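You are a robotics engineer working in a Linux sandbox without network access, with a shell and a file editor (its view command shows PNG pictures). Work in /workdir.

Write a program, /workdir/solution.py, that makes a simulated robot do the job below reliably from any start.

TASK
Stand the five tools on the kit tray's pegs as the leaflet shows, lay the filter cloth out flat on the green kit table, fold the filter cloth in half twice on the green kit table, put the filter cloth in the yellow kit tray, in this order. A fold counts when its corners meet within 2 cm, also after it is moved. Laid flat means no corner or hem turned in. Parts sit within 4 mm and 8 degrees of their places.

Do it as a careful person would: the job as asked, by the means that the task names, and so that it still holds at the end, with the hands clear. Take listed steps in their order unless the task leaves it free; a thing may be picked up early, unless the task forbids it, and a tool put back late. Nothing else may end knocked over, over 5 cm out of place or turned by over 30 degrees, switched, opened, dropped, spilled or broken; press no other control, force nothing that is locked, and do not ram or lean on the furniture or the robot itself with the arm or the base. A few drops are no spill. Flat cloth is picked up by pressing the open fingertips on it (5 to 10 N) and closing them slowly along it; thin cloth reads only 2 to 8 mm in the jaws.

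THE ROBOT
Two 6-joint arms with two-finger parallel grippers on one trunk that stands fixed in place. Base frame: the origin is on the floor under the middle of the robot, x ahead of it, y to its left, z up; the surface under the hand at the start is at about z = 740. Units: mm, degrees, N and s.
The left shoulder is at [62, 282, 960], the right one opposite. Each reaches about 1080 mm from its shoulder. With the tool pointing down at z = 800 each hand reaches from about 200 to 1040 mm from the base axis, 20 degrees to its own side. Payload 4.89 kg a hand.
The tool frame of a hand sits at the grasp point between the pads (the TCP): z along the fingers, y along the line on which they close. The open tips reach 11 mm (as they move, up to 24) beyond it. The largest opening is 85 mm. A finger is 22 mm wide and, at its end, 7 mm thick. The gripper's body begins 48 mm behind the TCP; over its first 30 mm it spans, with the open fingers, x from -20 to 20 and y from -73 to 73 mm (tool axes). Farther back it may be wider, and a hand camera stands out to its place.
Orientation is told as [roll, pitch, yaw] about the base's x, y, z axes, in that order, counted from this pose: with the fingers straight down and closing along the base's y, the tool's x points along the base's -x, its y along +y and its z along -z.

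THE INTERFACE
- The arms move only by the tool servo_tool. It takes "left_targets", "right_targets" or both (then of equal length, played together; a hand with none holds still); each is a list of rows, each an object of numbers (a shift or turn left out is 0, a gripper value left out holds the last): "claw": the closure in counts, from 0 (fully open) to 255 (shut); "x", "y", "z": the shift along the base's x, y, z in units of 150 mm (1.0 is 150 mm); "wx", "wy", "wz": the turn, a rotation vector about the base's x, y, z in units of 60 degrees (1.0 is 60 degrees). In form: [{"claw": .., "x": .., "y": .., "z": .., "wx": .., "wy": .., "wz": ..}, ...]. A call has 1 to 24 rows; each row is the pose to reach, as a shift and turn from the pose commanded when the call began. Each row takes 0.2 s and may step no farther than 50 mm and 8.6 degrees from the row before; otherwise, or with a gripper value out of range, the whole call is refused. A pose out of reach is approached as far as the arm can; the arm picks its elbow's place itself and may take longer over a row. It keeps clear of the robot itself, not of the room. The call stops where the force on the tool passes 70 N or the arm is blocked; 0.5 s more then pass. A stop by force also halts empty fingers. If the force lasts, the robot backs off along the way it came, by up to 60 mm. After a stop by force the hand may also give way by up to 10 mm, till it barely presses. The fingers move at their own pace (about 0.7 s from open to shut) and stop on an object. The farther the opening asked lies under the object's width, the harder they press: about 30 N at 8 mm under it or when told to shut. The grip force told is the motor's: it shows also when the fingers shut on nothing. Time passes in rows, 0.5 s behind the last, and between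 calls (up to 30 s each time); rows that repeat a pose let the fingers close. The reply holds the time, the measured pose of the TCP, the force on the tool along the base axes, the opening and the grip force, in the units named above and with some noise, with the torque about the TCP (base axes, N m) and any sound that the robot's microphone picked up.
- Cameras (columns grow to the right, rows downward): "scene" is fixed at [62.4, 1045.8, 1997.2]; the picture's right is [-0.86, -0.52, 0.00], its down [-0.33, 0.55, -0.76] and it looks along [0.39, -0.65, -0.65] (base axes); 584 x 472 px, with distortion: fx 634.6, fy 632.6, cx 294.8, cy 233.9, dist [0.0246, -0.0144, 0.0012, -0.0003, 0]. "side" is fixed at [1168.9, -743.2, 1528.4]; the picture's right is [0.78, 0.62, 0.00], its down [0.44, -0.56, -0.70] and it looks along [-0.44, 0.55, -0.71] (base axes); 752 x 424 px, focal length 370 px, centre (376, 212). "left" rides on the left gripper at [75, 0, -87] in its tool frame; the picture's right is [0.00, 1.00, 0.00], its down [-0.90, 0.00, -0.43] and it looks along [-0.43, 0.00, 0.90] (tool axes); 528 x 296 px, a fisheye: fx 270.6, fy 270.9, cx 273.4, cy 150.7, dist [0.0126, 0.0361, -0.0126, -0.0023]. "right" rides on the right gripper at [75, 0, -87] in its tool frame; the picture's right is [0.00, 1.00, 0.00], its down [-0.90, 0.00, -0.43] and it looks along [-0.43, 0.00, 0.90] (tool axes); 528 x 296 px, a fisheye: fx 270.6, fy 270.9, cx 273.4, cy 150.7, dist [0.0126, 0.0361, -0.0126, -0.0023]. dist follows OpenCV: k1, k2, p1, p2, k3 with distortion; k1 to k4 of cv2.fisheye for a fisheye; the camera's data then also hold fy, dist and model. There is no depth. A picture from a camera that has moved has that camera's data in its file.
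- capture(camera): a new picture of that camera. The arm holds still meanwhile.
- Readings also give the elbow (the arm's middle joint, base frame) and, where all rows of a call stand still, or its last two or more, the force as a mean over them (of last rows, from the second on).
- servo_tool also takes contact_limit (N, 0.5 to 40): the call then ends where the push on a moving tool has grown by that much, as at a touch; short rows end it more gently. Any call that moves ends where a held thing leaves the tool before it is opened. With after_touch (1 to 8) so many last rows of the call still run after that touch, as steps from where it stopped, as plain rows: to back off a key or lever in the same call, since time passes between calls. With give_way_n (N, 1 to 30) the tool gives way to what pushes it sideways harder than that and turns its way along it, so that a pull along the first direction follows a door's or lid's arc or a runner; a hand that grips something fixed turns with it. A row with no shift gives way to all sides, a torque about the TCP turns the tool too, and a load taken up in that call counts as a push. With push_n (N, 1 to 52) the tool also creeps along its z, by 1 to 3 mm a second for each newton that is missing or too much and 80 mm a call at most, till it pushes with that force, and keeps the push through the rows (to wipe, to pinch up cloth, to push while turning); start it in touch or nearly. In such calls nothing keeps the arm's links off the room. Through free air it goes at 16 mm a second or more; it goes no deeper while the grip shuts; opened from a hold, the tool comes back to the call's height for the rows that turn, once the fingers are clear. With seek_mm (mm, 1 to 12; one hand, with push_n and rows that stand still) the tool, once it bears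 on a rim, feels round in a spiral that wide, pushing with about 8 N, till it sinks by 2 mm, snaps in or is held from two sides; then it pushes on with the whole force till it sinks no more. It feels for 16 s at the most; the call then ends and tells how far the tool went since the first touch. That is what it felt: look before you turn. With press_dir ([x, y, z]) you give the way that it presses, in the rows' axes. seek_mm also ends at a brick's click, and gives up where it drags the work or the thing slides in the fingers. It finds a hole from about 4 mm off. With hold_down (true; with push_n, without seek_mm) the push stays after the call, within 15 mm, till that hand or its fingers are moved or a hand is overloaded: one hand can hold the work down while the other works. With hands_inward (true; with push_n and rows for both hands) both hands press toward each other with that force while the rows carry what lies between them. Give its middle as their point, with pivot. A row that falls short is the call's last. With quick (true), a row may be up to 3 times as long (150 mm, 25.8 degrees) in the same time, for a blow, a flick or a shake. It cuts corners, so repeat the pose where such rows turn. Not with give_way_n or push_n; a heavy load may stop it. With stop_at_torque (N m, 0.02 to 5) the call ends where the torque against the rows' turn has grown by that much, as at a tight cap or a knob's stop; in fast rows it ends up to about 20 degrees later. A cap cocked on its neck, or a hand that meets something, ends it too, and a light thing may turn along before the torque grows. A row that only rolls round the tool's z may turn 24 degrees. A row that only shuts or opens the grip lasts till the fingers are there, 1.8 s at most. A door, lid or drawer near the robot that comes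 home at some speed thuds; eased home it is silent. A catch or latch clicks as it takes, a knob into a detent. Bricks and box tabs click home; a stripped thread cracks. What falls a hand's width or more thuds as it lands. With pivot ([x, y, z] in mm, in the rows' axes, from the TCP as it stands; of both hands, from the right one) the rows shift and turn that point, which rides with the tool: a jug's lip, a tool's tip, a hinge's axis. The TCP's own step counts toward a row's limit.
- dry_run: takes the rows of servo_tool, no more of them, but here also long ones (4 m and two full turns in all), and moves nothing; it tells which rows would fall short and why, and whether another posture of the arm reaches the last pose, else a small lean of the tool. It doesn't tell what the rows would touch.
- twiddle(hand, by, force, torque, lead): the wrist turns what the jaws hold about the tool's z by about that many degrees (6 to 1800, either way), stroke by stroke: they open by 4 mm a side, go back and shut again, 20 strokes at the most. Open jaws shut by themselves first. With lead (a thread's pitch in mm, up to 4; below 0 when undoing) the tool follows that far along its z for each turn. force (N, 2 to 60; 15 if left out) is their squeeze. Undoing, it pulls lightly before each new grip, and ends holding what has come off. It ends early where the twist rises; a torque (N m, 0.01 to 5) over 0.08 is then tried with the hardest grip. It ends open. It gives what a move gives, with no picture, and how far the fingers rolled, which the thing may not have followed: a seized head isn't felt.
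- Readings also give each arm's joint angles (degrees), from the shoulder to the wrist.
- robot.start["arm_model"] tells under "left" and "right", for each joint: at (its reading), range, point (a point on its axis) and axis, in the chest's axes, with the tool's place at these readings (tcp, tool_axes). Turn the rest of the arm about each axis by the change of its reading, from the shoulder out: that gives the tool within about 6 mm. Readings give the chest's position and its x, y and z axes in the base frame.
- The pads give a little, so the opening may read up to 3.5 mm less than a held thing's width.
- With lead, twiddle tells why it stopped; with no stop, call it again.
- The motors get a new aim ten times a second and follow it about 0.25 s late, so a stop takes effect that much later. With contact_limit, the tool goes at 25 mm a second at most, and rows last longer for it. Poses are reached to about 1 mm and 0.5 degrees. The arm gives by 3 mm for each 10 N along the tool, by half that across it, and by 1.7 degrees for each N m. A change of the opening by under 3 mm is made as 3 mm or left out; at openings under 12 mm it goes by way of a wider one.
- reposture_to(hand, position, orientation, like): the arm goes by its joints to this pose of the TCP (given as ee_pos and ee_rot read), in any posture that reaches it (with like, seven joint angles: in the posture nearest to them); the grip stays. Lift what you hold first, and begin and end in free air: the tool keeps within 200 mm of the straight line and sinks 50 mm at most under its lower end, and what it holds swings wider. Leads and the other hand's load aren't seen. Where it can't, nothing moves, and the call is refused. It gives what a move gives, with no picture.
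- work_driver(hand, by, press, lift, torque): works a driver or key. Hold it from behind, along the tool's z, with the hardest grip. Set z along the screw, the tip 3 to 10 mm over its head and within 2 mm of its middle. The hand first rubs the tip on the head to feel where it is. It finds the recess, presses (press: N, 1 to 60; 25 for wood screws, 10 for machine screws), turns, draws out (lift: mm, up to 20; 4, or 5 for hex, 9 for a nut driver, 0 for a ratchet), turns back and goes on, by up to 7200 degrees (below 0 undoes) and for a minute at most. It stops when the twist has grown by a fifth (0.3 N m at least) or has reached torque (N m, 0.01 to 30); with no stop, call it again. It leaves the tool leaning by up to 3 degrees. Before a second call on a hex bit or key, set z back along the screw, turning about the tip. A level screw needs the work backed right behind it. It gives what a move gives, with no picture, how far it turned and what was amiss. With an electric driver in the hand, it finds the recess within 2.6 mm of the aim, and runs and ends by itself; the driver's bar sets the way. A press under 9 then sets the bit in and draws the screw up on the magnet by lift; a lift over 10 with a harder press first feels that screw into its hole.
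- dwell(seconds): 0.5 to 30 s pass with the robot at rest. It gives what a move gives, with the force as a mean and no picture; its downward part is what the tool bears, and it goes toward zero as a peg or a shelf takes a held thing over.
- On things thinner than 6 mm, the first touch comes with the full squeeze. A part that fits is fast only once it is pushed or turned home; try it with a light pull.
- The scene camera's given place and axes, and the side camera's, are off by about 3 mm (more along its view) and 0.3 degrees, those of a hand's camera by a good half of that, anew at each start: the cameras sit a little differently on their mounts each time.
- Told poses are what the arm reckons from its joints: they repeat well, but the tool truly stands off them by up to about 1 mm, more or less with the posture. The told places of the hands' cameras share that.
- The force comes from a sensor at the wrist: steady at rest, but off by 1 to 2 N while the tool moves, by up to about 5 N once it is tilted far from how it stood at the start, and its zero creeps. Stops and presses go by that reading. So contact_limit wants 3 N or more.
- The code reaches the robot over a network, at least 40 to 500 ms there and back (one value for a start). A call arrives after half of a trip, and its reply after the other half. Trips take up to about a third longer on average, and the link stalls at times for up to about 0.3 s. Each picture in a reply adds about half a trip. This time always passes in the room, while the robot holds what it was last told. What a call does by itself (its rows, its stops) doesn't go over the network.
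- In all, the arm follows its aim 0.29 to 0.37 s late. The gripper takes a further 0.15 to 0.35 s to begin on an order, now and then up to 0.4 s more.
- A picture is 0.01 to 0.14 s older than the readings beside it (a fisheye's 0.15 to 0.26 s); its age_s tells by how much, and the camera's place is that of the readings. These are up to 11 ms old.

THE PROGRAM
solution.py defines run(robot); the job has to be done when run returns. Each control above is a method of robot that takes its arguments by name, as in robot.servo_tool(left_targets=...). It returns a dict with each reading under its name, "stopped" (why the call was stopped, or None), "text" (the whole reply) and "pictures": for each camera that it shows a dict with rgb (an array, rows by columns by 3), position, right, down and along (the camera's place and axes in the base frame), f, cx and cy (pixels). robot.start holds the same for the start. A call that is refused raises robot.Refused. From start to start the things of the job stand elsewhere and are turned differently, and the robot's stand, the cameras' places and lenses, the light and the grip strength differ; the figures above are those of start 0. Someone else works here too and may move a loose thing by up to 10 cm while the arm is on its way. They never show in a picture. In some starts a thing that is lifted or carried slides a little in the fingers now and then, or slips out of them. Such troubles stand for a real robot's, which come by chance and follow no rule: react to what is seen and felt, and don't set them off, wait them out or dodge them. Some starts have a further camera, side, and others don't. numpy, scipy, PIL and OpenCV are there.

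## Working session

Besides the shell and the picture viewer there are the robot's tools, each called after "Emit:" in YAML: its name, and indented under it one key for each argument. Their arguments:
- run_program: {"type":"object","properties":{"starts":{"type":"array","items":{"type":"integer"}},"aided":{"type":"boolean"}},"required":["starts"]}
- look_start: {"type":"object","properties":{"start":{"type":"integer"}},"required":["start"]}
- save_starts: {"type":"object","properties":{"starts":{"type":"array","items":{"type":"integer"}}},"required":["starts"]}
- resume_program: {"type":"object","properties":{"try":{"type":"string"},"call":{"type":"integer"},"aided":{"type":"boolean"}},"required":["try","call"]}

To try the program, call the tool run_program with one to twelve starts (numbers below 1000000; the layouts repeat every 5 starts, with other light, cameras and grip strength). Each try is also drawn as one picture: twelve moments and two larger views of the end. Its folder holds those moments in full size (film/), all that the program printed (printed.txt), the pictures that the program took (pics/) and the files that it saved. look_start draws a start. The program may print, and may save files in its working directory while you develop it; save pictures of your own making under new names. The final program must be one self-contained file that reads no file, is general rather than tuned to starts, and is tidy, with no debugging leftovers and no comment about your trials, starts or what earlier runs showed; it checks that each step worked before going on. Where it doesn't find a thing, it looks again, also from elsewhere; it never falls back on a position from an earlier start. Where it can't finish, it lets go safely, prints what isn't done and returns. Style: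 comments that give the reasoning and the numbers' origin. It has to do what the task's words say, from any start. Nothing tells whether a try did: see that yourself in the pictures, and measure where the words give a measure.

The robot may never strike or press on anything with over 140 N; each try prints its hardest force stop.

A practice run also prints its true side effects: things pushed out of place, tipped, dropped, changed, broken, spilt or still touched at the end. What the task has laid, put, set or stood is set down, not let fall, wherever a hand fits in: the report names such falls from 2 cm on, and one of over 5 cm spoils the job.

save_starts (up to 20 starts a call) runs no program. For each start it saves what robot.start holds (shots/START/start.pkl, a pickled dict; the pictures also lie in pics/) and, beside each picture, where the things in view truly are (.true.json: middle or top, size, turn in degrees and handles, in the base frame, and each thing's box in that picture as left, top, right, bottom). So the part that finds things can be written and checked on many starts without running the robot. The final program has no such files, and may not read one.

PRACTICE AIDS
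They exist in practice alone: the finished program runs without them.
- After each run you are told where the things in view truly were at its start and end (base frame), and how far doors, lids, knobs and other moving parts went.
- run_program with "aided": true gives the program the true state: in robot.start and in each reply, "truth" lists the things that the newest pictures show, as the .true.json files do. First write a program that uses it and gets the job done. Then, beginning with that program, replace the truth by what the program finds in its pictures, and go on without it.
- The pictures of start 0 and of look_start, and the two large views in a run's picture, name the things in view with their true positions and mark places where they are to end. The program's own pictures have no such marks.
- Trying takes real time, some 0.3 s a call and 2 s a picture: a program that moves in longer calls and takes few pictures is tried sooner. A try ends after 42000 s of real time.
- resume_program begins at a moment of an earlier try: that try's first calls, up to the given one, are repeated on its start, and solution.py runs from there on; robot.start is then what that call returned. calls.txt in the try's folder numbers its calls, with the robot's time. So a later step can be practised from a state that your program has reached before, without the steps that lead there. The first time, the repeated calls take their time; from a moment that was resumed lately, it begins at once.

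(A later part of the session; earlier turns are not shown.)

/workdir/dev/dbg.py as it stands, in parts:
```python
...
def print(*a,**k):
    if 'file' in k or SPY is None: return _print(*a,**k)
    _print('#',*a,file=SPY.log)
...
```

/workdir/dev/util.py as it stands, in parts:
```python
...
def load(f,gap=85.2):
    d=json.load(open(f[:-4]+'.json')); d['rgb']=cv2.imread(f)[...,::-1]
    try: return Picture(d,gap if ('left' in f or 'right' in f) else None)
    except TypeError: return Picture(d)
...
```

```bash
cd /workdir; grep -n '^#' runs/009_start0/log.txt | head -30; sed -n 1,125p runs/009_start0/log.txt | cut -c1-190
```

```text
7:# [array([763.5, 326.6, -57. ]), array([661. , 283.5,   0. ]), array([749.3, 251.5,   0. ]), array([659., 144.,   0.]), array([761.3, 163.7,  30. ])]
35:# crevice tool seat [ 0.2 -6.8  4. ] [ 1.2 -8.8  5.5] peg [-0.6 -0.9]
62:# blower cone seat [0.  0.8 0.5] [ 1.  -3.8  2.2] peg [-0.1 -0.3]
66:# blower cone: the blower cone does not go onto its peg
87:# blower cone seat [-1.   0.5  0.8] [ 0.5 -2.5  2. ] peg [-0.6 -0.7]
101:# dusting brush: stopped in row 6 (left hand): the held thing left the tool; the commanded pose is now the measured one
234:# stepped adaptor seat [-1.8  2.8  0.2] [-2.  3.  0.] peg [-0.4 -0.6]
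238:# stepped adaptor: the stepped adaptor does not go onto its peg
258:# stepped adaptor: stopped in row 14 (right hand): the held thing left the tool; the commanded pose is now the measured one
276:# stepped adaptor seat [-2.5  3.   0. ] [-2.8  4.5 -1. ] peg [ 6.5 -1.3]
277:# stepped adaptor: the peg is no longer where it was
303:# stepped adaptor: stopped in row 14 (right hand): the held thing left the tool; the commanded pose is now the measured one
321:# stepped adaptor seat [-1.8  1.5  0.5] [-2.   1.5  0.8] peg [ 0.6 -0.3]
325:# stepped adaptor: the stepped adaptor does not go onto its peg
346:# stepped adaptor seat [-3.5  9.  -4.5] [-2.2  9.  -5.2] peg [ 5.6 -4.5]
347:# stepped adaptor: the peg is no longer where it was
374:# stepped adaptor seat [-3.   9.8 -6.8] [-2.5 11.  -7.8] peg [ 0.4 -0.1]
378:# stepped adaptor: the stepped adaptor does not go onto its peg
398:# stepped adaptor: stopped in row 6 (right hand): the held thing left the tool; the commanded pose is now the measured one
416:# stepped adaptor seat [-2.5  2.2  0. ] [-2.5  2.2  0.8] peg [1.3 1.5]
420:# stepped adaptor: the stepped adaptor does not go onto its peg
441:# stepped adaptor seat [-3.8  7.2 -3.2] [-3.2  7.2 -3.2] peg [5.3 3.4]
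442:# stepped adaptor: the peg is no longer where it was
469:# stepped adaptor seat [-1.   4.5 -3.5] [-1.2  4.5 -3. ] peg [0.9 0.3]
483:# upholstery tool: stopped in row 11 (left hand): the held thing left the tool; the commanded pose is now the measured one
504:# upholstery tool: stopped in row 5 (left hand): the held thing left the tool; the commanded pose is now the measured one
534:# upholstery tool: stopped in row 7 (right hand): the held thing left the tool; the commanded pose is now the measured one
566:# upholstery tool: stopped in row 7 (right hand): the held thing left the tool; the commanded pose is now the measured one
615:# upholstery tool seat [-2.   1.5  0.5] [-2.  -1.8  4.8] peg [0.6 0.6]
625:# crevice tool [0.5 2.6 0. ] 0.8176776300810872
1 t3/7 look_over<survey L [729.2,201.0,290.7] [0,10,0] F[1,1,0] g85.2 R [730.3,-418.4,290.2] [0,10,0] F[0,-1,0] g85.2
2 PIC 0 left look_over<survey
3 PIC 1 right look_over<survey
4 t6/26 look_over<survey L [769.7,379.8,270.9] [0,10,0] F[0,0,-1] g85.2 R [700.0,-90.7,269.6] [0,10,0] F[0,0,0] g85.2
5 PIC 2 left look_over<survey
6 PIC 3 right look_over<survey
# [array([763.5, 326.6, -57. ]), array([661. , 283.5,   0. ]), array([749.3, 251.5,   0. ]), array([659., 144.,   0.]), array([761.3, 163.7,  30. ])]
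7 t12/48 gauge_tray<advance L [600.2,420.0,250.2] [0,0,0] F[1,0,0] g85.2 R [920.1,-451.9,120.6] [0,0,-80] F[0,0,-1] g85.2
8 PIC 4 right gauge_tray<advance
9 t15/63 gauge_tray<advance R [940.5,-427.6,120.3] [0,0,0] F[0,-1,-1] g85.2
10 PIC 5 right gauge_tray<advance
11 t19/75 gauge_tray<advance R [914.5,-403.3,120.3] [0,0,90] F[0,-1,0] g85.2
12 PIC 6 right gauge_tray<advance
13 t23/91 pick<pass_over L [762.7,327.8,167.0] [0,0,-57] F[1,0,-1] g85.2 R [599.8,-519.9,250.1] [0,0,0] F[0,0,0] g85.2
14 PIC 7 left pick<pass_over
15 t26/101 pick<pass_over L [763.4,326.8,165.0] [0,0,-56] F[0,0,0] g39.6
16 t29/110 pick<pass_over L [763.0,326.3,108.4] [0,0,-56] F[2,0,0] g39.6
17 t30/115 jaws<pick L [762.9,326.2,108.4] [0,0,-56] F[2,0,0] g13.9
18 t32/120 pick<pass_over L [762.8,326.3,130.5] [0,0,-56] F[1,0,0] g13.9
19 PIC 8 left pick<pass_over
20 t37/140 carry<set_down L [719.5,-119.5,205.4] [0,0,-90] F[0,1,-2] g13.9
21 t38/145 set_down<pass_over L [719.9,-119.5,130.1] [0,0,-90] F[1,0,0] g13.9
22 t40/151 set_down<pass_over L [720.3,-119.8,108.4] [0,0,-90] F[0,0,-1] g13.9 stopped in row 6 (left hand): the force on the tool changed by as much as was asked; the commanded pose now lie
23 t41/156 jaws<let_go L [720.3,-119.7,108.4] [0,0,-90] F[0,0,0] g28.1
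24 t42/159 let_go<set_down L [720.1,-119.5,180.2] [0,0,-90] F[0,0,0] g28.1
25 t46/169 pick<put_on_peg L [600.4,418.5,249.8] [0,0,0] F[1,1,0] g84.8 R [719.8,-119.6,166.8] [0,0,90] F[0,-1,0] g85.2
26 PIC 9 right pick<put_on_peg
27 t48/176 pick<put_on_peg R [719.6,-121.0,164.7] [0,0,90] F[0,0,0] g39.6
28 t51/183 pick<put_on_peg R [720.0,-121.2,107.6] [0,0,90] F[0,0,0] g39.6
29 t53/187 jaws<pick R [720.0,-121.3,107.7] [0,0,90] F[0,0,0] g13.9
30 t54/190 pick<put_on_peg R [719.6,-121.3,129.9] [0,0,90] F[0,0,-1] g13.9
31 PIC 10 right pick<put_on_peg
32 t57/201 carry<put_on_peg R [843.0,-300.0,155.8] [0,0,90] F[-1,0,0] g13.9
33 PIC 11 right put_on_peg<advance
# crevice tool seat [ 0.2 -6.8  4. ] [ 1.2 -8.8  5.5] peg [-0.6 -0.9]
34 t58/211 put_on_peg<advance R [917.7,-325.2,145.5] [0,0,90] F[-1,0,-1] g13.9
35 t61/221 put_on_peg<advance R [917.7,-325.3,111.8] [0,0,90] F[0,0,0] g13.9 stopped in row 9 (right hand): the force on the tool changed by as much as was asked; the commanded pose now lies
36 t62/228 put_on_peg<advance R [917.7,-325.7,111.7] [0,0,90] F[-2,-1,11] g13.9
37 t64/233 jaws<let_go R [917.7,-325.6,111.7] [0,0,90] F[0,0,0] g28.1
38 t66/236 let_go<put_on_peg R [916.9,-325.0,176.9] [0,0,90] F[0,-1,-1] g28.1
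39 t70/245 pick<pass_over L [660.1,283.9,135.9] [0,0,0] F[1,0,0] g84.8 R [600.3,-519.5,250.2] [0,0,0] F[0,0,0] g85.2
40 PIC 12 left pick<pass_over
41 t72/253 pick<pass_over L [662.6,284.0,133.9] [0,0,0] F[0,1,0] g41.1
42 t74/259 pick<pass_over L [662.5,283.8,100.2] [0,0,0] F[1,0,0] g40.8
43 t75/265 jaws<pick L [662.6,283.8,100.2] [0,0,0] F[0,0,0] g15.6
44 t76/271 pick<pass_over L [661.8,284.0,121.9] [0,0,0] F[0,1,-1] g15.6
45 PIC 13 left pick<pass_over
46 t81/294 carry<set_down L [719.3,-120.1,196.5] [0,0,0] F[0,1,0] g15.6
47 t82/299 set_down<pass_over L [719.9,-120.1,121.7] [0,0,0] F[0,1,0] g15.6
48 t84/308 set_down<pass_over L [720.0,-119.8,100.4] [0,0,0] F[1,1,0] g15.6 stopped in row 6 (left hand): the force on the tool changed by as much as was asked; the commanded pose now lies o
49 t85/312 jaws<let_go L [720.0,-119.7,100.4] [0,0,0] F[1,1,0] g29.6
50 t86/315 let_go<set_down L [719.9,-119.6,149.0] [0,0,0] F[0,1,0] g29.6
51 t90/326 pick<put_on_peg L [599.7,419.0,249.8] [0,0,0] F[0,1,0] g85.2 R [720.5,-119.4,136.5] [0,0,90] F[0,0,0] g85.2
52 PIC 14 right pick<put_on_peg
53 t92/333 pick<put_on_peg R [717.8,-119.6,134.4] [0,0,90] F[0,0,0] g40.8
54 t94/339 pick<put_on_peg R [717.2,-119.9,100.7] [0,0,90] F[0,0,0] g40.8
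55 t96/344 jaws<pick R [717.7,-119.8,100.5] [0,0,90] F[0,-1,0] g15.6
56 t97/348 pick<put_on_peg R [717.9,-119.8,122.5] [0,0,90] F[-1,0,-1] g15.6
57 PIC 15 right pick<put_on_peg
58 t101/364 carry<put_on_peg R [842.4,-343.7,148.5] [0,0,90] F[-1,0,-1] g15.6
59 PIC 16 right put_on_peg<advance
# blower cone seat [0.  0.8 0.5] [ 1.  -3.8  2.2] peg [-0.1 -0.3]
60 t104/375 put_on_peg<advance R [916.8,-368.7,137.8] [0,0,90] F[0,-1,-1] g14.8
61 t106/385 put_on_peg<advance R [917.0,-368.9,107.4] [0,0,90] F[0,0,0] g14.8 stopped in row 9 (right hand): the force on the tool changed by as much as was asked; the commanded pose now lie
62 t107/390 put_on_peg<advance R [917.2,-369.0,107.4] [0,0,90] F[-2,-1,10] g14.8
# blower cone: the blower cone does not go onto its peg
63 t112/412 carry<set_down R [719.6,-119.9,250.7] [0,0,90] F[0,0,-1] g14.8
64 t113/417 set_down<recover R [720.0,-119.6,121.8] [0,0,90] F[0,0,0] g14.8
65 t115/425 set_down<recover R [720.2,-119.7,103.3] [0,0,90] F[0,0,-1] g14.8 stopped in row 6 (right hand): the force on the tool changed by as much as was asked; the commanded pose now lies
66 t117/430 jaws<let_go R [720.2,-119.6,103.2] [0,0,90] F[-1,0,0] g28.7
67 t118/434 let_go<set_down R [720.2,-119.9,152.9] [0,0,90] F[-1,0,0] g28.7
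68 t122/445 look_over<survey L [730.0,200.6,289.7] [0,10,0] F[1,1,0] g85.2 R [730.6,-419.2,290.2] [0,10,0] F[-1,0,0] g85.2
69 PIC 17 left look_over<survey
70 PIC 18 right look_over<survey
71 t126/461 look_over<survey L [770.0,378.1,269.8] [0,10,0] F[1,1,0] g85.2 R [700.7,-91.6,270.6] [0,10,0] F[0,-1,0] g85.2
72 PIC 19 left look_over<survey
73 PIC 20 right look_over<survey
74 t130/482 pick<put_on_peg L [599.9,419.6,249.6] [0,0,0] F[0,2,0] g85.2 R [720.8,-120.7,136.3] [0,0,90] F[0,0,0] g85.2
75 PIC 21 right pick<put_on_peg
76 t132/491 pick<put_on_peg R [720.8,-120.7,134.1] [0,0,90] F[-1,0,0] g41.1
77 t134/498 pick<put_on_peg R [720.4,-120.3,100.3] [0,0,90] F[-1,-1,0] g41.1
78 t136/504 jaws<pick R [720.4,-120.3,100.3] [0,0,90] F[0,-1,0] g15.6
79 t137/510 pick<put_on_peg R [720.6,-120.3,122.2] [0,0,90] F[-1,-1,0] g15.6
80 PIC 22 right pick<put_on_peg
81 t140/528 carry<put_on_peg R [842.2,-345.1,148.5] [0,0,90] F[-1,0,0] g15.6
82 PIC 23 right put_on_peg<advance
# blower cone seat [-1.   0.5  0.8] [ 0.5 -2.5  2. ] peg [-0.6 -0.7]
83 t142/541 put_on_peg<advance R [917.6,-369.7,137.5] [0,0,90] F[-1,-1,0] g15.6
84 t144/554 put_on_peg<advance R [917.9,-369.9,104.4] [0,0,90] F[0,-1,0] g15.6 stopped in row 9 (right hand): the force on the tool changed by as much as was asked; the commanded pose now li
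85 t146/562 put_on_peg<advance R [917.9,-369.8,104.4] [0,0,90] F[-2,0,10] g15.6
86 t147/570 jaws<let_go R [917.8,-369.9,104.3] [0,0,90] F[-1,0,0] g29.6
87 t148/574 let_go<put_on_peg R [917.7,-369.8,147.4] [0,0,90] F[0,-1,-1] g29.6
88 t152/586 pick<pass_over L [749.5,250.6,107.7] [0,0,-15] F[0,1,0] g85.2 R [599.7,-519.8,249.8] [0,0,0] F[0,0,0] g85.2
89 PIC 24 left pick<pass_over
90 t154/594 pick<pass_over L [749.4,250.4,105.8] [0,0,-15] F[0,1,0] g80.4
91 t156/601 pick<pass_over L [749.1,250.5,69.6] [0,0,-15] F[0,1,0] g80.4
92 t158/609 jaws<pick L [749.2,250.6,69.9] [0,0,-15] F[-1,0,0] g54.7
93 t159/614 pick<pass_over L [749.6,250.9,91.5] [0,0,-15] F[0,1,-1] g54.7
94 PIC 25 left pick<pass_over
95 t161/625 carry<set_down L [708.9,217.3,166.5] [0,0,-15] F[0,0,0] g6.0 stopped in row 6 (left hand): the held thing left the tool; the commanded pose is now the measured one
# dusting brush: stopped in row 6 (left hand): the held thing left the tool; the commanded pose is now the measured one
96 t163/633 look_over<survey L [729.7,200.0,289.6] [0,10,0] F[0,0,0] g84.8 R [730.0,-419.3,289.6] [0,10,0] F[-1,0,0] g85.2 heard: thud, thud
97 PIC 26 left look_over<survey
98 PIC 27 right look_over<survey
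99 t166/649 look_over<survey L [770.0,379.8,270.2] [0,10,0] F[0,0,0] g84.8 R [699.6,-89.8,269.8] [0,10,0] F[-1,0,0] g85.2
100 PIC 28 left look_over<survey
101 PIC 29 right look_over<survey
102 t171/676 look_over<survey L [730.2,200.0,289.8] [0,10,0] F[1,0,0] g84.8 R [730.0,-419.1,290.1] [0,10,0] F[-1,-1,0] g85.2
103 PIC 30 left look_over<survey
104 PIC 31 right look_over<survey
105 t173/690 look_over<survey L [770.1,380.4,270.3] [0,10,0] F[0,1,0] g84.8 R [700.1,-88.2,269.3] [0,10,0] F[0,0,0] g85.2
106 PIC 32 left look_over<survey
107 PIC 33 right look_over<survey
108 t178/709 look_over<survey L [689.7,40.4,249.7] [0,10,0] F[0,1,0] g84.8 R [769.7,-558.9,270.0] [0,10,0] F[0,0,0] g85.2
109 PIC 34 left look_over<survey
110 PIC 35 right look_over<survey
111 t182/732 look_over<survey L [729.6,198.8,289.5] [0,10,0] F[0,1,-1] g84.8 R [729.1,-420.9,289.8] [0,10,0] F[-1,-1,0] g85.2
112 PIC 36 left look_over<survey
113 PIC 37 right look_over<survey
114 t186/750 look_over<survey L [769.6,379.6,271.2] [0,10,0] F[1,1,0] g84.8 R [700.3,-90.7,269.8] [0,10,0] F[0,0,0] g85.2
115 PIC 38 left look_over<survey
116 PIC 39 right look_over<survey
117 t190/768 look_over<survey L [689.6,40.6,249.7] [0,10,0] F[0,1,0] g84.8 R [769.7,-559.5,270.2] [0,10,0] F[0,0,0] g85.2
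118 PIC 40 left look_over<survey
119 PIC 41 right look_over<survey
```

```bash
cd /workdir; grep -v 'look_over\|PIC\|gauge' runs/009_start0/log.txt | awk 'f||/^2[0-9][0-9] /{f=1; print}' | cut -c1-125 | sed 's/stopped in row/STOP/; s/put_on_peg/pop/' | sed -n 1,75p
```

```text
219 t317/1421 pick<pop L [600.0,419.2,249.7] [0,0,0] F[0,1,0] g84.8 R [661.8,144.2,114.5] [0,0,90] F[0,0,0] g85.2
221 t319/1429 pick<pop R [659.7,144.4,112.4] [0,0,90] F[0,0,0] g58.5
222 t322/1442 pick<pop R [659.0,145.2,59.6] [0,0,90] F[0,0,0] g58.5
223 t324/1455 jaws<pick R [659.3,145.3,60.4] [0,0,90] F[-1,0,2] g24.5
224 t326/1461 pick<pop R [659.5,145.3,82.2] [0,0,90] F[0,0,-1] g24.5
226 t331/1494 carry<pop R [841.5,-451.3,107.9] [0,0,90] F[0,0,-1] g24.5
# stepped adaptor seat [-1.8  2.8  0.2] [-2.  3.  0.] peg [-0.4 -0.6]
228 t333/1503 pop<advance R [916.8,-476.6,97.4] [0,0,90] F[0,0,0] g24.5
229 t335/1511 pop<advance R [916.6,-476.4,86.1] [0,0,90] F[0,0,2] g24.5 STOP 5 (right hand): the force on th
230 t352/1614 pop<advance R [922.3,-477.4,86.3] [0,0,90] F[-2,4,9] g24.5 the right tool went since the first touch: [6
# stepped adaptor: the stepped adaptor does not go onto its peg
231 t357/1633 carry<set_down R [719.8,-122.1,108.2] [0,0,90] F[-1,0,-1] g24.5
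232 t358/1637 set_down<recover R [720.1,-122.2,78.3] [0,0,90] F[0,0,0] g24.5
233 t360/1646 set_down<recover R [719.8,-121.9,60.1] [0,0,90] F[0,0,1] g24.5 STOP 6 (right hand): the force on the 
234 t361/1651 jaws<let_go R [719.8,-121.9,60.1] [0,0,90] F[-1,0,1] g38.4
235 t362/1655 let_go<set_down R [719.9,-122.1,127.4] [0,0,90] F[0,-1,0] g38.4
242 t375/1699 pick<pop L [599.6,419.7,249.9] [0,0,0] F[0,1,-1] g84.8 R [720.0,-121.2,113.7] [0,0,90] F[0,0,0] g85.2
244 t377/1706 pick<pop R [719.7,-122.7,112.4] [0,0,90] F[0,0,0] g58.5
245 t380/1714 pick<pop R [720.1,-122.9,60.4] [0,0,90] F[0,0,0] g58.5
246 t382/1721 jaws<pick R [719.9,-122.9,61.1] [0,0,90] F[0,0,2] g24.5
247 t383/1726 pick<pop R [719.8,-122.9,81.7] [0,0,90] F[0,0,-1] g24.5
249 t387/1747 carry<pop R [842.3,-451.4,107.8] [0,0,90] F[0,0,0] g0.0 STOP 14 (right hand): the held thing l
# stepped adaptor: STOP 14 (right hand): the held thing left the tool; the commanded pose is now the measured one
250 t388/1753 jaws<recover R [842.0,-451.1,108.2] [0,0,90] F[0,0,0] g12.1
251 t389/1757 recover<stand_all R [841.5,-451.1,180.2] [0,0,90] F[0,-1,-1] g12.1
258 t401/1798 pick<pop L [599.0,420.2,249.6] [0,0,0] F[0,1,0] g84.8 R [816.0,-420.9,117.9] [0,0,90] F[0,0,0] g85.2
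260 t402/1804 pick<pop R [816.0,-420.7,116.0] [0,0,90] F[0,0,0] g58.5
261 t405/1810 pick<pop R [815.9,-421.0,64.2] [0,0,90] F[0,0,0] g58.5
262 t407/1817 jaws<pick R [816.0,-420.9,64.4] [0,0,90] F[0,0,0] g24.8
263 t408/1821 pick<pop R [815.8,-420.9,86.8] [0,0,90] F[0,0,-1] g24.5
265 t409/1831 carry<pop R [841.8,-451.3,108.1] [0,0,90] F[0,0,0] g24.5
# stepped adaptor seat [-2.5  3.   0. ] [-2.8  4.5 -1. ] peg [ 6.5 -1.3]
# stepped adaptor: the peg is no longer where it was
267 t413/1850 carry<set_down R [719.8,-119.8,111.9] [0,0,90] F[0,0,0] g24.5
268 t414/1854 set_down<recover R [719.5,-119.6,82.6] [0,0,90] F[0,0,0] g24.5
269 t416/1862 set_down<recover R [719.8,-119.6,60.4] [0,0,90] F[0,0,0] g24.5 STOP 6 (right hand): the force on the 
270 t417/1867 jaws<let_go R [719.8,-119.6,60.4] [0,0,90] F[0,0,0] g38.4
271 t419/1871 let_go<set_down R [719.3,-119.9,127.6] [0,0,90] F[0,0,-1] g38.4
284 t442/1953 pick<pop R [719.7,-119.0,114.2] [0,0,90] F[0,0,0] g84.8
286 t444/1960 pick<pop R [720.6,-119.5,111.7] [0,0,90] F[0,0,0] g58.0
287 t446/1969 pick<pop R [720.6,-119.7,60.1] [0,0,90] F[0,0,0] g58.0
288 t449/1978 jaws<pick R [720.4,-119.4,60.6] [0,0,90] F[0,-1,3] g24.5
289 t450/1984 pick<pop R [720.3,-119.1,81.4] [0,0,90] F[0,0,-1] g24.5
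291 t454/2005 carry<pop R [824.6,-435.1,107.8] [0,0,90] F[0,0,0] g0.0 STOP 14 (right hand): the held thing l
# stepped adaptor: STOP 14 (right hand): the held thing left the tool; the commanded pose is now the measured one
292 t455/2010 jaws<recover R [824.7,-434.7,107.5] [0,0,90] F[0,0,0] g12.1
293 t456/2014 recover<stand_all R [824.6,-434.6,179.8] [0,0,90] F[0,0,0] g12.1
300 t468/2059 pick<pop L [599.7,420.3,249.8] [0,0,0] F[1,1,0] g84.8 R [816.6,-347.2,118.2] [0,0,90] F[0,0,0] g85.2
302 t470/2066 pick<pop R [816.3,-347.4,116.0] [0,0,90] F[0,0,0] g58.0
303 t473/2075 pick<pop R [816.7,-347.2,63.7] [0,0,90] F[0,0,0] g58.0
304 t474/2084 jaws<pick R [817.0,-347.4,64.4] [0,0,90] F[0,0,1] g24.5
305 t475/2089 pick<pop R [816.5,-347.4,85.5] [0,0,90] F[0,0,0] g24.5
307 t478/2100 carry<pop R [848.2,-452.6,107.4] [0,0,90] F[0,0,0] g24.5
# stepped adaptor seat [-1.8  1.5  0.5] [-2.   1.5  0.8] peg [ 0.6 -0.3]
309 t479/2110 pop<advance R [924.1,-476.8,97.6] [0,0,90] F[0,0,0] g24.5
310 t481/2117 pop<advance R [924.0,-477.0,86.1] [0,0,90] F[0,1,2] g24.5 STOP 5 (right hand): the force on th
311 t498/2227 pop<advance R [926.4,-483.4,85.7] [-1,0,90] F[3,2,6] g24.8 the right tool went since the first touch: [2
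# stepped adaptor: the stepped adaptor does not go onto its peg
312 t503/2251 carry<set_down R [718.1,-120.5,108.8] [1,0,90] F[0,0,0] g24.5
313 t504/2254 set_down<recover R [718.4,-120.6,78.9] [1,0,90] F[0,0,0] g24.5
314 t506/2262 set_down<recover R [718.3,-120.6,60.3] [1,0,90] F[0,0,1] g24.5 STOP 6 (right hand): the force on the 
315 t507/2267 jaws<let_go R [718.2,-120.6,60.3] [1,0,90] F[0,0,0] g38.4
316 t509/2272 let_go<set_down R [717.7,-120.7,127.3] [1,0,90] F[0,0,0] g38.4
323 t522/2318 pick<pop L [600.1,420.3,249.4] [0,1,0] F[0,2,-1] g84.8 R [717.4,-120.0,114.7] [0,0,90] F[0,0,0] g84.8
325 t524/2325 pick<pop R [716.9,-119.2,112.6] [0,0,90] F[0,0,1] g58.0
326 t527/2332 pick<pop R [716.4,-119.2,60.4] [0,0,90] F[0,0,0] g58.0
327 t529/2341 jaws<pick R [716.4,-119.2,60.7] [0,0,90] F[0,0,2] g24.5
328 t530/2347 pick<pop R [716.3,-119.5,82.5] [0,0,90] F[0,0,0] g24.5
330 t534/2369 carry<pop R [847.5,-452.6,109.0] [0,0,90] F[0,0,0] g24.5
# stepped adaptor seat [-3.5  9.  -4.5] [-2.2  9.  -5.2] peg [ 5.6 -4.5]
# stepped adaptor: the peg is no longer where it was
332 t538/2388 carry<set_down R [719.8,-119.8,112.1] [0,0,90] F[0,0,0] g24.5
333 t539/2392 set_down<recover R [719.5,-119.5,82.8] [0,0,90] F[0,0,0] g24.5
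334 t541/2401 set_down<recover R [720.0,-119.8,60.7] [0,0,90] F[1,1,0] g24.5 STOP 6 (right hand): the force on the 
335 t542/2406 jaws<let_go R [719.9,-119.8,60.7] [0,0,90] F[0,0,0] g38.4
```

```bash
cd /workdir; grep -n '^#' runs/009_start0/log.txt | tail -n +31 | cut -c1-140; sed -n 476,625p runs/009_start0/log.txt | grep -v 'look_over\|gauge' | cut -c1-125 | sed 's/stopped in row/STOP/; s/put_on_peg/pop/' | head -70
```

```text
626:# blower cone [0.8 2.8 0. ] 0.9094481901604928
627:# dusting brush [-11.9 -63.    0. ] 0.0
628:# stepped adaptor [1.1 0.4 0. ] 0.8093586932420114
629:# upholstery tool [ 1.  -1.8  5.2] 0.7302522817909771
766:# crevice tool [ 0.5  1.6 -1.5] 0.8209211521589099
767:# blower cone [0.4 1.9 0. ] 0.9129920897757894
768:# dusting brush [-9.5 10.   0. ] 0.0
769:# stepped adaptor [ 0.5 -0.5  0. ] 0.795972516083504
770:# upholstery tool [ 0.8 -2.2  3.8] 0.7367734528779158
907:# crevice tool [0.5 1.6 0. ] 0.815960877230492
908:# blower cone [0.8 1.9 0. ] 0.9227559971699625
909:# dusting brush [-13.5  63.    0. ] 0.0
910:# stepped adaptor [ 0.5 -0.8  0. ] 0.8004846573460147
911:# upholstery tool [ 1.  -3.2  5.2] 0.7226691711415384
452 PIC 187 left pick<pass_over
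453 t774/3474 pick<pass_over L [761.9,168.4,102.4] [0,1,25] F[0,1,0] g50.8
454 t776/3479 pick<pass_over L [762.3,168.5,77.0] [0,1,25] F[0,1,0] g50.8
455 t777/3483 jaws<pick L [762.3,168.5,77.1] [0,1,25] F[0,1,0] g31.3
456 t778/3488 pick<pass_over L [762.0,168.2,98.4] [0,1,25] F[0,1,-1] g31.3
457 PIC 188 left pick<pass_over
458 t782/3505 carry<set_down L [720.4,-120.2,98.2] [0,1,2] F[0,1,-1] g0.0 STOP 11 (left hand): the held thing left 
# upholstery tool: STOP 11 (left hand): the held thing left the tool; the commanded pose is now the measured one
459 t783/3510 jaws<recover L [720.1,-120.6,98.3] [0,1,2] F[-1,1,-1] g12.1
460 t784/3513 recover<stand_all L [719.9,-120.5,179.5] [0,1,2] F[0,1,-1] g12.1
467 t795/3554 raise_fallen<advance L [599.5,419.7,250.0] [0,0,0] F[0,1,0] g85.2 R [706.7,-142.9,169.3] [0,0,0] F[0,0,0] g85.2
468 PIC 193 right raise_fallen<advance
469 t797/3561 raise_fallen<advance R [706.5,-3.3,169.1] [0,0,0] F[0,0,0] g85.2
470 PIC 194 right raise_fallen<advance
471 t801/3575 raise_fallen<advance L [706.2,-74.0,89.0] [0,-52,76] F[2,1,-1] g54.1 R [600.2,-519.6,249.8] [0,0,0] F[-1,0,0] g
472 t802/3578 raise_fallen<advance L [706.1,-74.0,59.6] [0,-52,76] F[1,0,-1] g54.1
473 t804/3584 raise_fallen<advance L [706.1,-73.6,28.4] [0,-52,76] F[2,1,-1] g54.1
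474 t806/3589 jaws<raise_fallen L [706.4,-73.9,28.8] [0,-52,76] F[2,1,1] g39.3
475 t807/3595 raise_fallen<advance L [708.9,-80.4,88.6] [0,-36,76] F[0,1,-1] g0.0 STOP 5 (left hand): the held thin
476 t809/3601 raise_fallen<advance L [709.3,-80.1,61.7] [0,-36,76] F[1,0,0] g0.0 STOP 8 (left hand): the force on t
477 t811/3607 jaws<raise_fallen L [709.2,-80.0,61.7] [0,-36,76] F[1,0,-1] g59.7
478 t813/3612 raise_fallen<advance L [699.0,-119.2,180.2] [-4,-34,79] F[0,2,-1] g59.7
# upholstery tool: STOP 5 (left hand): the held thing left the tool; the commanded pose is now the measured one
485 t824/3653 raise_fallen<advance L [599.8,420.3,249.5] [0,0,0] F[0,2,-1] g85.2 R [706.8,-132.0,169.6] [0,0,0] F[0,0,0] g85.
486 PIC 199 right raise_fallen<advance
487 t825/3660 raise_fallen<advance R [707.2,8.7,169.9] [0,0,0] F[0,0,0] g85.2
488 PIC 200 right raise_fallen<advance
489 t829/3676 raise_fallen<advance L [710.0,-59.0,88.6] [0,-43,70] F[1,1,-1] g54.4 R [599.5,-520.0,250.0] [0,0,0] F[0,-1,0] g
490 t830/3679 raise_fallen<advance L [710.6,-58.4,62.0] [0,-43,70] F[2,1,-1] g54.4
491 t832/3685 raise_fallen<advance L [710.7,-58.3,29.6] [0,-43,70] F[1,1,-1] g54.4
492 t834/3693 jaws<raise_fallen L [710.7,-58.3,29.7] [0,-43,70] F[1,1,-1] g38.8
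493 t838/3710 raise_fallen<advance L [723.0,-110.3,49.1] [0,45,70] F[0,2,1] g38.8
494 t840/3717 raise_fallen<advance L [722.9,-110.5,35.2] [0,45,70] F[0,1,1] g38.8 STOP 6 (left hand): the force on 
495 t841/3721 jaws<raise_fallen L [722.9,-110.5,35.2] [0,45,70] F[-1,1,1] g60.4
496 t843/3726 raise_fallen<advance L [739.5,-63.8,180.3] [0,45,70] F[-1,1,1] g60.4
500 t851/3752 pick<pop L [599.9,419.5,249.5] [0,0,0] F[0,1,-1] g85.2 R [723.7,-109.9,106.2] [0,0,-30] F[0,0,0] g85.2
501 PIC 203 right pick<pop
502 t853/3759 pick<pop R [724.2,-111.3,104.2] [0,0,-15] F[0,1,0] g51.2
503 t855/3763 pick<pop R [724.7,-110.6,78.5] [0,0,-15] F[0,0,0] g51.2
504 t857/3769 jaws<pick R [724.7,-110.6,78.4] [0,0,-15] F[0,0,1] g30.8
505 t858/3773 pick<pop R [724.7,-110.9,100.2] [0,0,-15] F[0,0,-1] g30.8
506 PIC 204 right pick<pop
507 t860/3784 carry<pop R [732.2,-271.3,126.2] [0,0,-5] F[0,0,0] g0.0 STOP 7 (right hand): the held thing le
# upholstery tool: STOP 7 (right hand): the held thing left the tool; the commanded pose is now the measured one
508 t861/3786 jaws<recover R [732.1,-271.5,126.1] [0,0,-5] F[0,0,0] g12.1
509 t862/3789 recover<stand_all R [731.7,-271.5,179.3] [0,0,-5] F[1,-1,-1] g12.1
516 t873/3821 raise_fallen<advance L [599.6,419.9,250.1] [0,0,0] F[0,0,1] g85.2 R [711.5,-321.0,169.5] [0,0,0] F[0,0,0] g85.2
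517 PIC 209 right raise_fallen<advance
518 t875/3828 raise_fallen<advance R [711.7,-181.6,169.5] [0,0,0] F[0,0,0] g85.2
519 PIC 210 right raise_fallen<advance
520 t880/3840 raise_fallen<advance R [710.8,-251.2,90.9] [0,-41,51] F[0,1,0] g54.1
521 t880/3843 raise_fallen<advance R [711.1,-251.3,63.3] [0,-41,51] F[1,1,0] g54.1
522 t882/3847 raise_fallen<advance R [710.9,-251.2,31.0] [0,-41,51] F[1,2,0] g54.1
523 t884/3854 jaws<raise_fallen R [710.7,-250.7,31.0] [0,-41,51] F[1,1,0] g39.3
524 t888/3868 raise_fallen<advance R [726.4,-111.5,48.7] [0,45,52] F[0,-1,0] g39.3
525 t890/3875 raise_fallen<advance R [726.0,-112.0,37.8] [0,45,52] F[0,-1,1] g39.3 STOP 4 (right hand): the force o
526 t891/3881 jaws<raise_fallen R [726.0,-112.1,37.8] [0,45,52] F[0,-1,1] g59.7
527 t892/3885 raise_fallen<advance R [733.0,-102.2,50.2] [0,45,52] F[0,-1,1] g59.7 right hand out of reach, approached as far
531 t901/3912 pick<pop L [599.8,420.7,250.0] [0,0,0] F[0,1,0] g85.2 R [729.8,-111.9,105.9] [0,0,-47] F[0,0,-1] g85.2
532 PIC 213 right pick<pop
533 t904/3921 pick<pop R [727.8,-110.8,103.6] [0,0,-38] F[0,0,-1] g51.2
534 t905/3925 pick<pop R [727.7,-110.6,77.5] [0,0,-38] F[0,0,0] g51.2
535 t907/3931 jaws<pick R [727.7,-110.6,77.8] [0,0,-38] F[0,0,0] g30.8
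536 t908/3935 pick<pop R [727.7,-110.6,99.8] [0,0,-38] F[0,0,-1] g30.8
537 PIC 214 right pick<pop
538 t911/3946 carry<pop R [730.1,-269.6,126.7] [0,0,-14] F[0,0,0] g0.0 heard: thud STOP 7 (right hand): the 
# upholstery tool: STOP 7 (right hand): the held thing left the tool; the commanded pose is now the measured one
539 t912/3950 jaws<recover R [730.2,-269.7,126.5] [0,0,-14] F[0,0,0] g12.1
540 t913/3953 recover<stand_all R [730.3,-269.7,179.5] [0,0,-14] F[0,-1,-1] g12.1
547 t925/3995 raise_fallen<advance L [600.9,419.7,249.9] [0,0,0] F[0,1,0] g85.2 R [698.3,-322.8,169.6] [0,0,0] F[0,0,0] g84.8
```

```bash
cd /workdir; cat > tmp/t2.py <<'E'
import pickle,re,numpy as np
for d in ('runs/009_start0','runs/008_start4'):
    M=pickle.load(open(d+'/meta.pkl','rb'))
    L=open(d+'/log.txt').read().split('\n')
    for l in L:
        if 'held thing left' in l and l[0]!='#':
            n=int(l.split()[0]); print(l[:95])
            b=[m for m in M if m['n']<n][-1]; a=[m for m in M if m['n']>n][:4]
            B={t['name']:t for t in b['truth']}; A={t['name']:t for m in a for t in m['truth']}
            for k in A:
                if k in B and 'tilt' in A[k] and np.linalg.norm(np.subtract(A[k]['centre'],B[k]['centre']))>3: print('    ',k,B[k]['centre'],B[k]['tilt'],B[k]['yaw'],'->',A[k]['centre'],A[k]['tilt'],A[k]['yaw'])
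    print('in hand:')
    for m in M:
        for h in('left','right'):
          if m['cam']==h and m['gap']<60:
            p=np.array(m['state'][h+'_ee_pos'])
            for t in m['truth']:
                if 'tilt' in t and np.linalg.norm(np.subtract(t['centre'][:2],p[:2]))<25 and 'tray' not in t['name']: print(m['n'],t['name'][:8],np.round(t['centre']-p,0).tolist(),t['tilt'],end=' | ')
    print()
E
python3 tmp/t2.py
```

```text
95 t161/625 carry<set_down L [708.9,217.3,166.5] [0,0,-15] F[0,0,0] g6.0 stopped in row 6 (left
     dusting brush [749.0, 251.0, 800.0] 1 -87.0 -> [290.0, -326.0, 25.0] 86 29.0
249 t387/1747 carry<put_on_peg R [842.3,-451.4,107.8] [0,0,90] F[0,0,0] g0.0 stopped in row 14 
     stepped adaptor [720.0, -122.0, 802.0] 0 -68.0 -> [817.0, -420.0, 785.0] 0 -70.0
291 t454/2005 carry<put_on_peg R [824.6,-435.1,107.8] [0,0,90] F[0,0,0] g0.0 stopped in row 14 
     stepped adaptor [721.0, -119.0, 802.0] 0 -69.0 -> [817.0, -348.0, 785.0] 0 -68.0
379 t632/2820 carry<put_on_peg R [755.7,-230.5,108.6] [0,0,90] F[0,0,0] g0.0 stopped in row 6 (
     stepped adaptor [718.0, -119.0, 803.0] 0 -67.0 -> [759.0, -142.0, 781.0] 0 -70.0
458 t782/3505 carry<set_down L [720.4,-120.2,98.2] [0,1,2] F[0,1,-1] g0.0 stopped in row 11 (le
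     upholstery tool [760.0, 167.0, 798.0] 0 -64.0 -> [706.0, -79.0, 760.0] 104 78.0
475 t807/3595 raise_fallen<advance L [708.9,-80.4,88.6] [0,-36,76] F[0,1,-1] g0.0 stopped in ro
     upholstery tool [706.0, -79.0, 760.0] 104 78.0 -> [709.0, -65.0, 760.0] 104 76.0
507 t860/3784 carry<put_on_peg R [732.2,-271.3,126.2] [0,0,-5] F[0,0,0] g0.0 stopped in row 7 (
     upholstery tool [724.0, -110.0, 799.0] 0 -107.0 -> [709.0, -255.0, 760.0] 103 48.0
538 t911/3946 carry<put_on_peg R [730.1,-269.6,126.7] [0,0,-14] F[0,0,0] g0.0 heard: thud stopp
     upholstery tool [728.0, -110.0, 799.0] 1 -127.0 -> [698.0, -257.0, 760.0] 104 62.0
in hand:
19 crevice  [0.0, -0.0, -40.0] 0 | 31 crevice  [0.0, 1.0, -40.0] 0 | 33 crevice  [0.0, 1.0, -41.0] 1 | 45 blower c [-1.0, 0.0, -48.0] 0 | 57 blower c [0.0, -0.0, -48.0] 0 | 59 blower c [1.0, -0.0, -48.0] 0 | 80 blower c [0.0, 0.0, -48.0] 0 | 82 blower c [1.0, 0.0, -48.0] 0 | 94 dusting  [-1.0, 0.0, -32.0] 1 | 225 stepped  [0.0, -0.0, -19.0] 1 | 227 stepped  [0.0, -1.0, -19.0] 0 | 248 stepped  [0.0, 1.0, -20.0] 0 | 264 stepped  [0.0, 1.0, -20.0] 0 | 266 stepped  [0.0, 0.0, -20.0] 0 | 290 stepped  [1.0, 0.0, -19.0] 0 | 306 stepped  [0.0, -1.0, -20.0] 0 | 308 stepped  [1.0, -0.0, -19.0] 0 | 329 stepped  [1.0, -2.0, -20.0] 1 | 331 stepped  [0.0, -2.0, -20.0] 1 | 355 stepped  [0.0, -1.0, -19.0] 0 | 357 stepped  [0.0, -1.0, -20.0] 0 | 378 stepped  [0.0, -0.0, -19.0] 0 | 394 stepped  [0.0, -0.0, -19.0] 0 | 396 stepped  [0.0, 0.0, -20.0] 0 | 417 stepped  [1.0, -1.0, -19.0] 0 | 419 stepped  [0.0, -2.0, -20.0] 0 | 443 stepped  [1.0, -2.0, -20.0] 2 | 445 stepped  [-0.0, -1.0, -20.0] 2 | 457 upholste [-2.0, -1.0, -40.0] 0 | 506 upholste [-1.0, 1.0, -41.0] 0 | 537 upholste [0.0, 1.0, -41.0] 1 | 583 upholste [1.0, 0.0, -41.0] 1 | 586 upholste [4.0, -1.0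, -41.0] 4 | 
32 t64/152 carry<put_on_peg R [843.3,-298.7,160.1] [0,0,90] F[-1,1,0] g0.0 stopped in row 7 (ri
in hand:
19 crevice  [-0.0, -0.0, -40.0] 1 | 31 crevice  [-0.0, 2.0, -41.0] 0 | 
```

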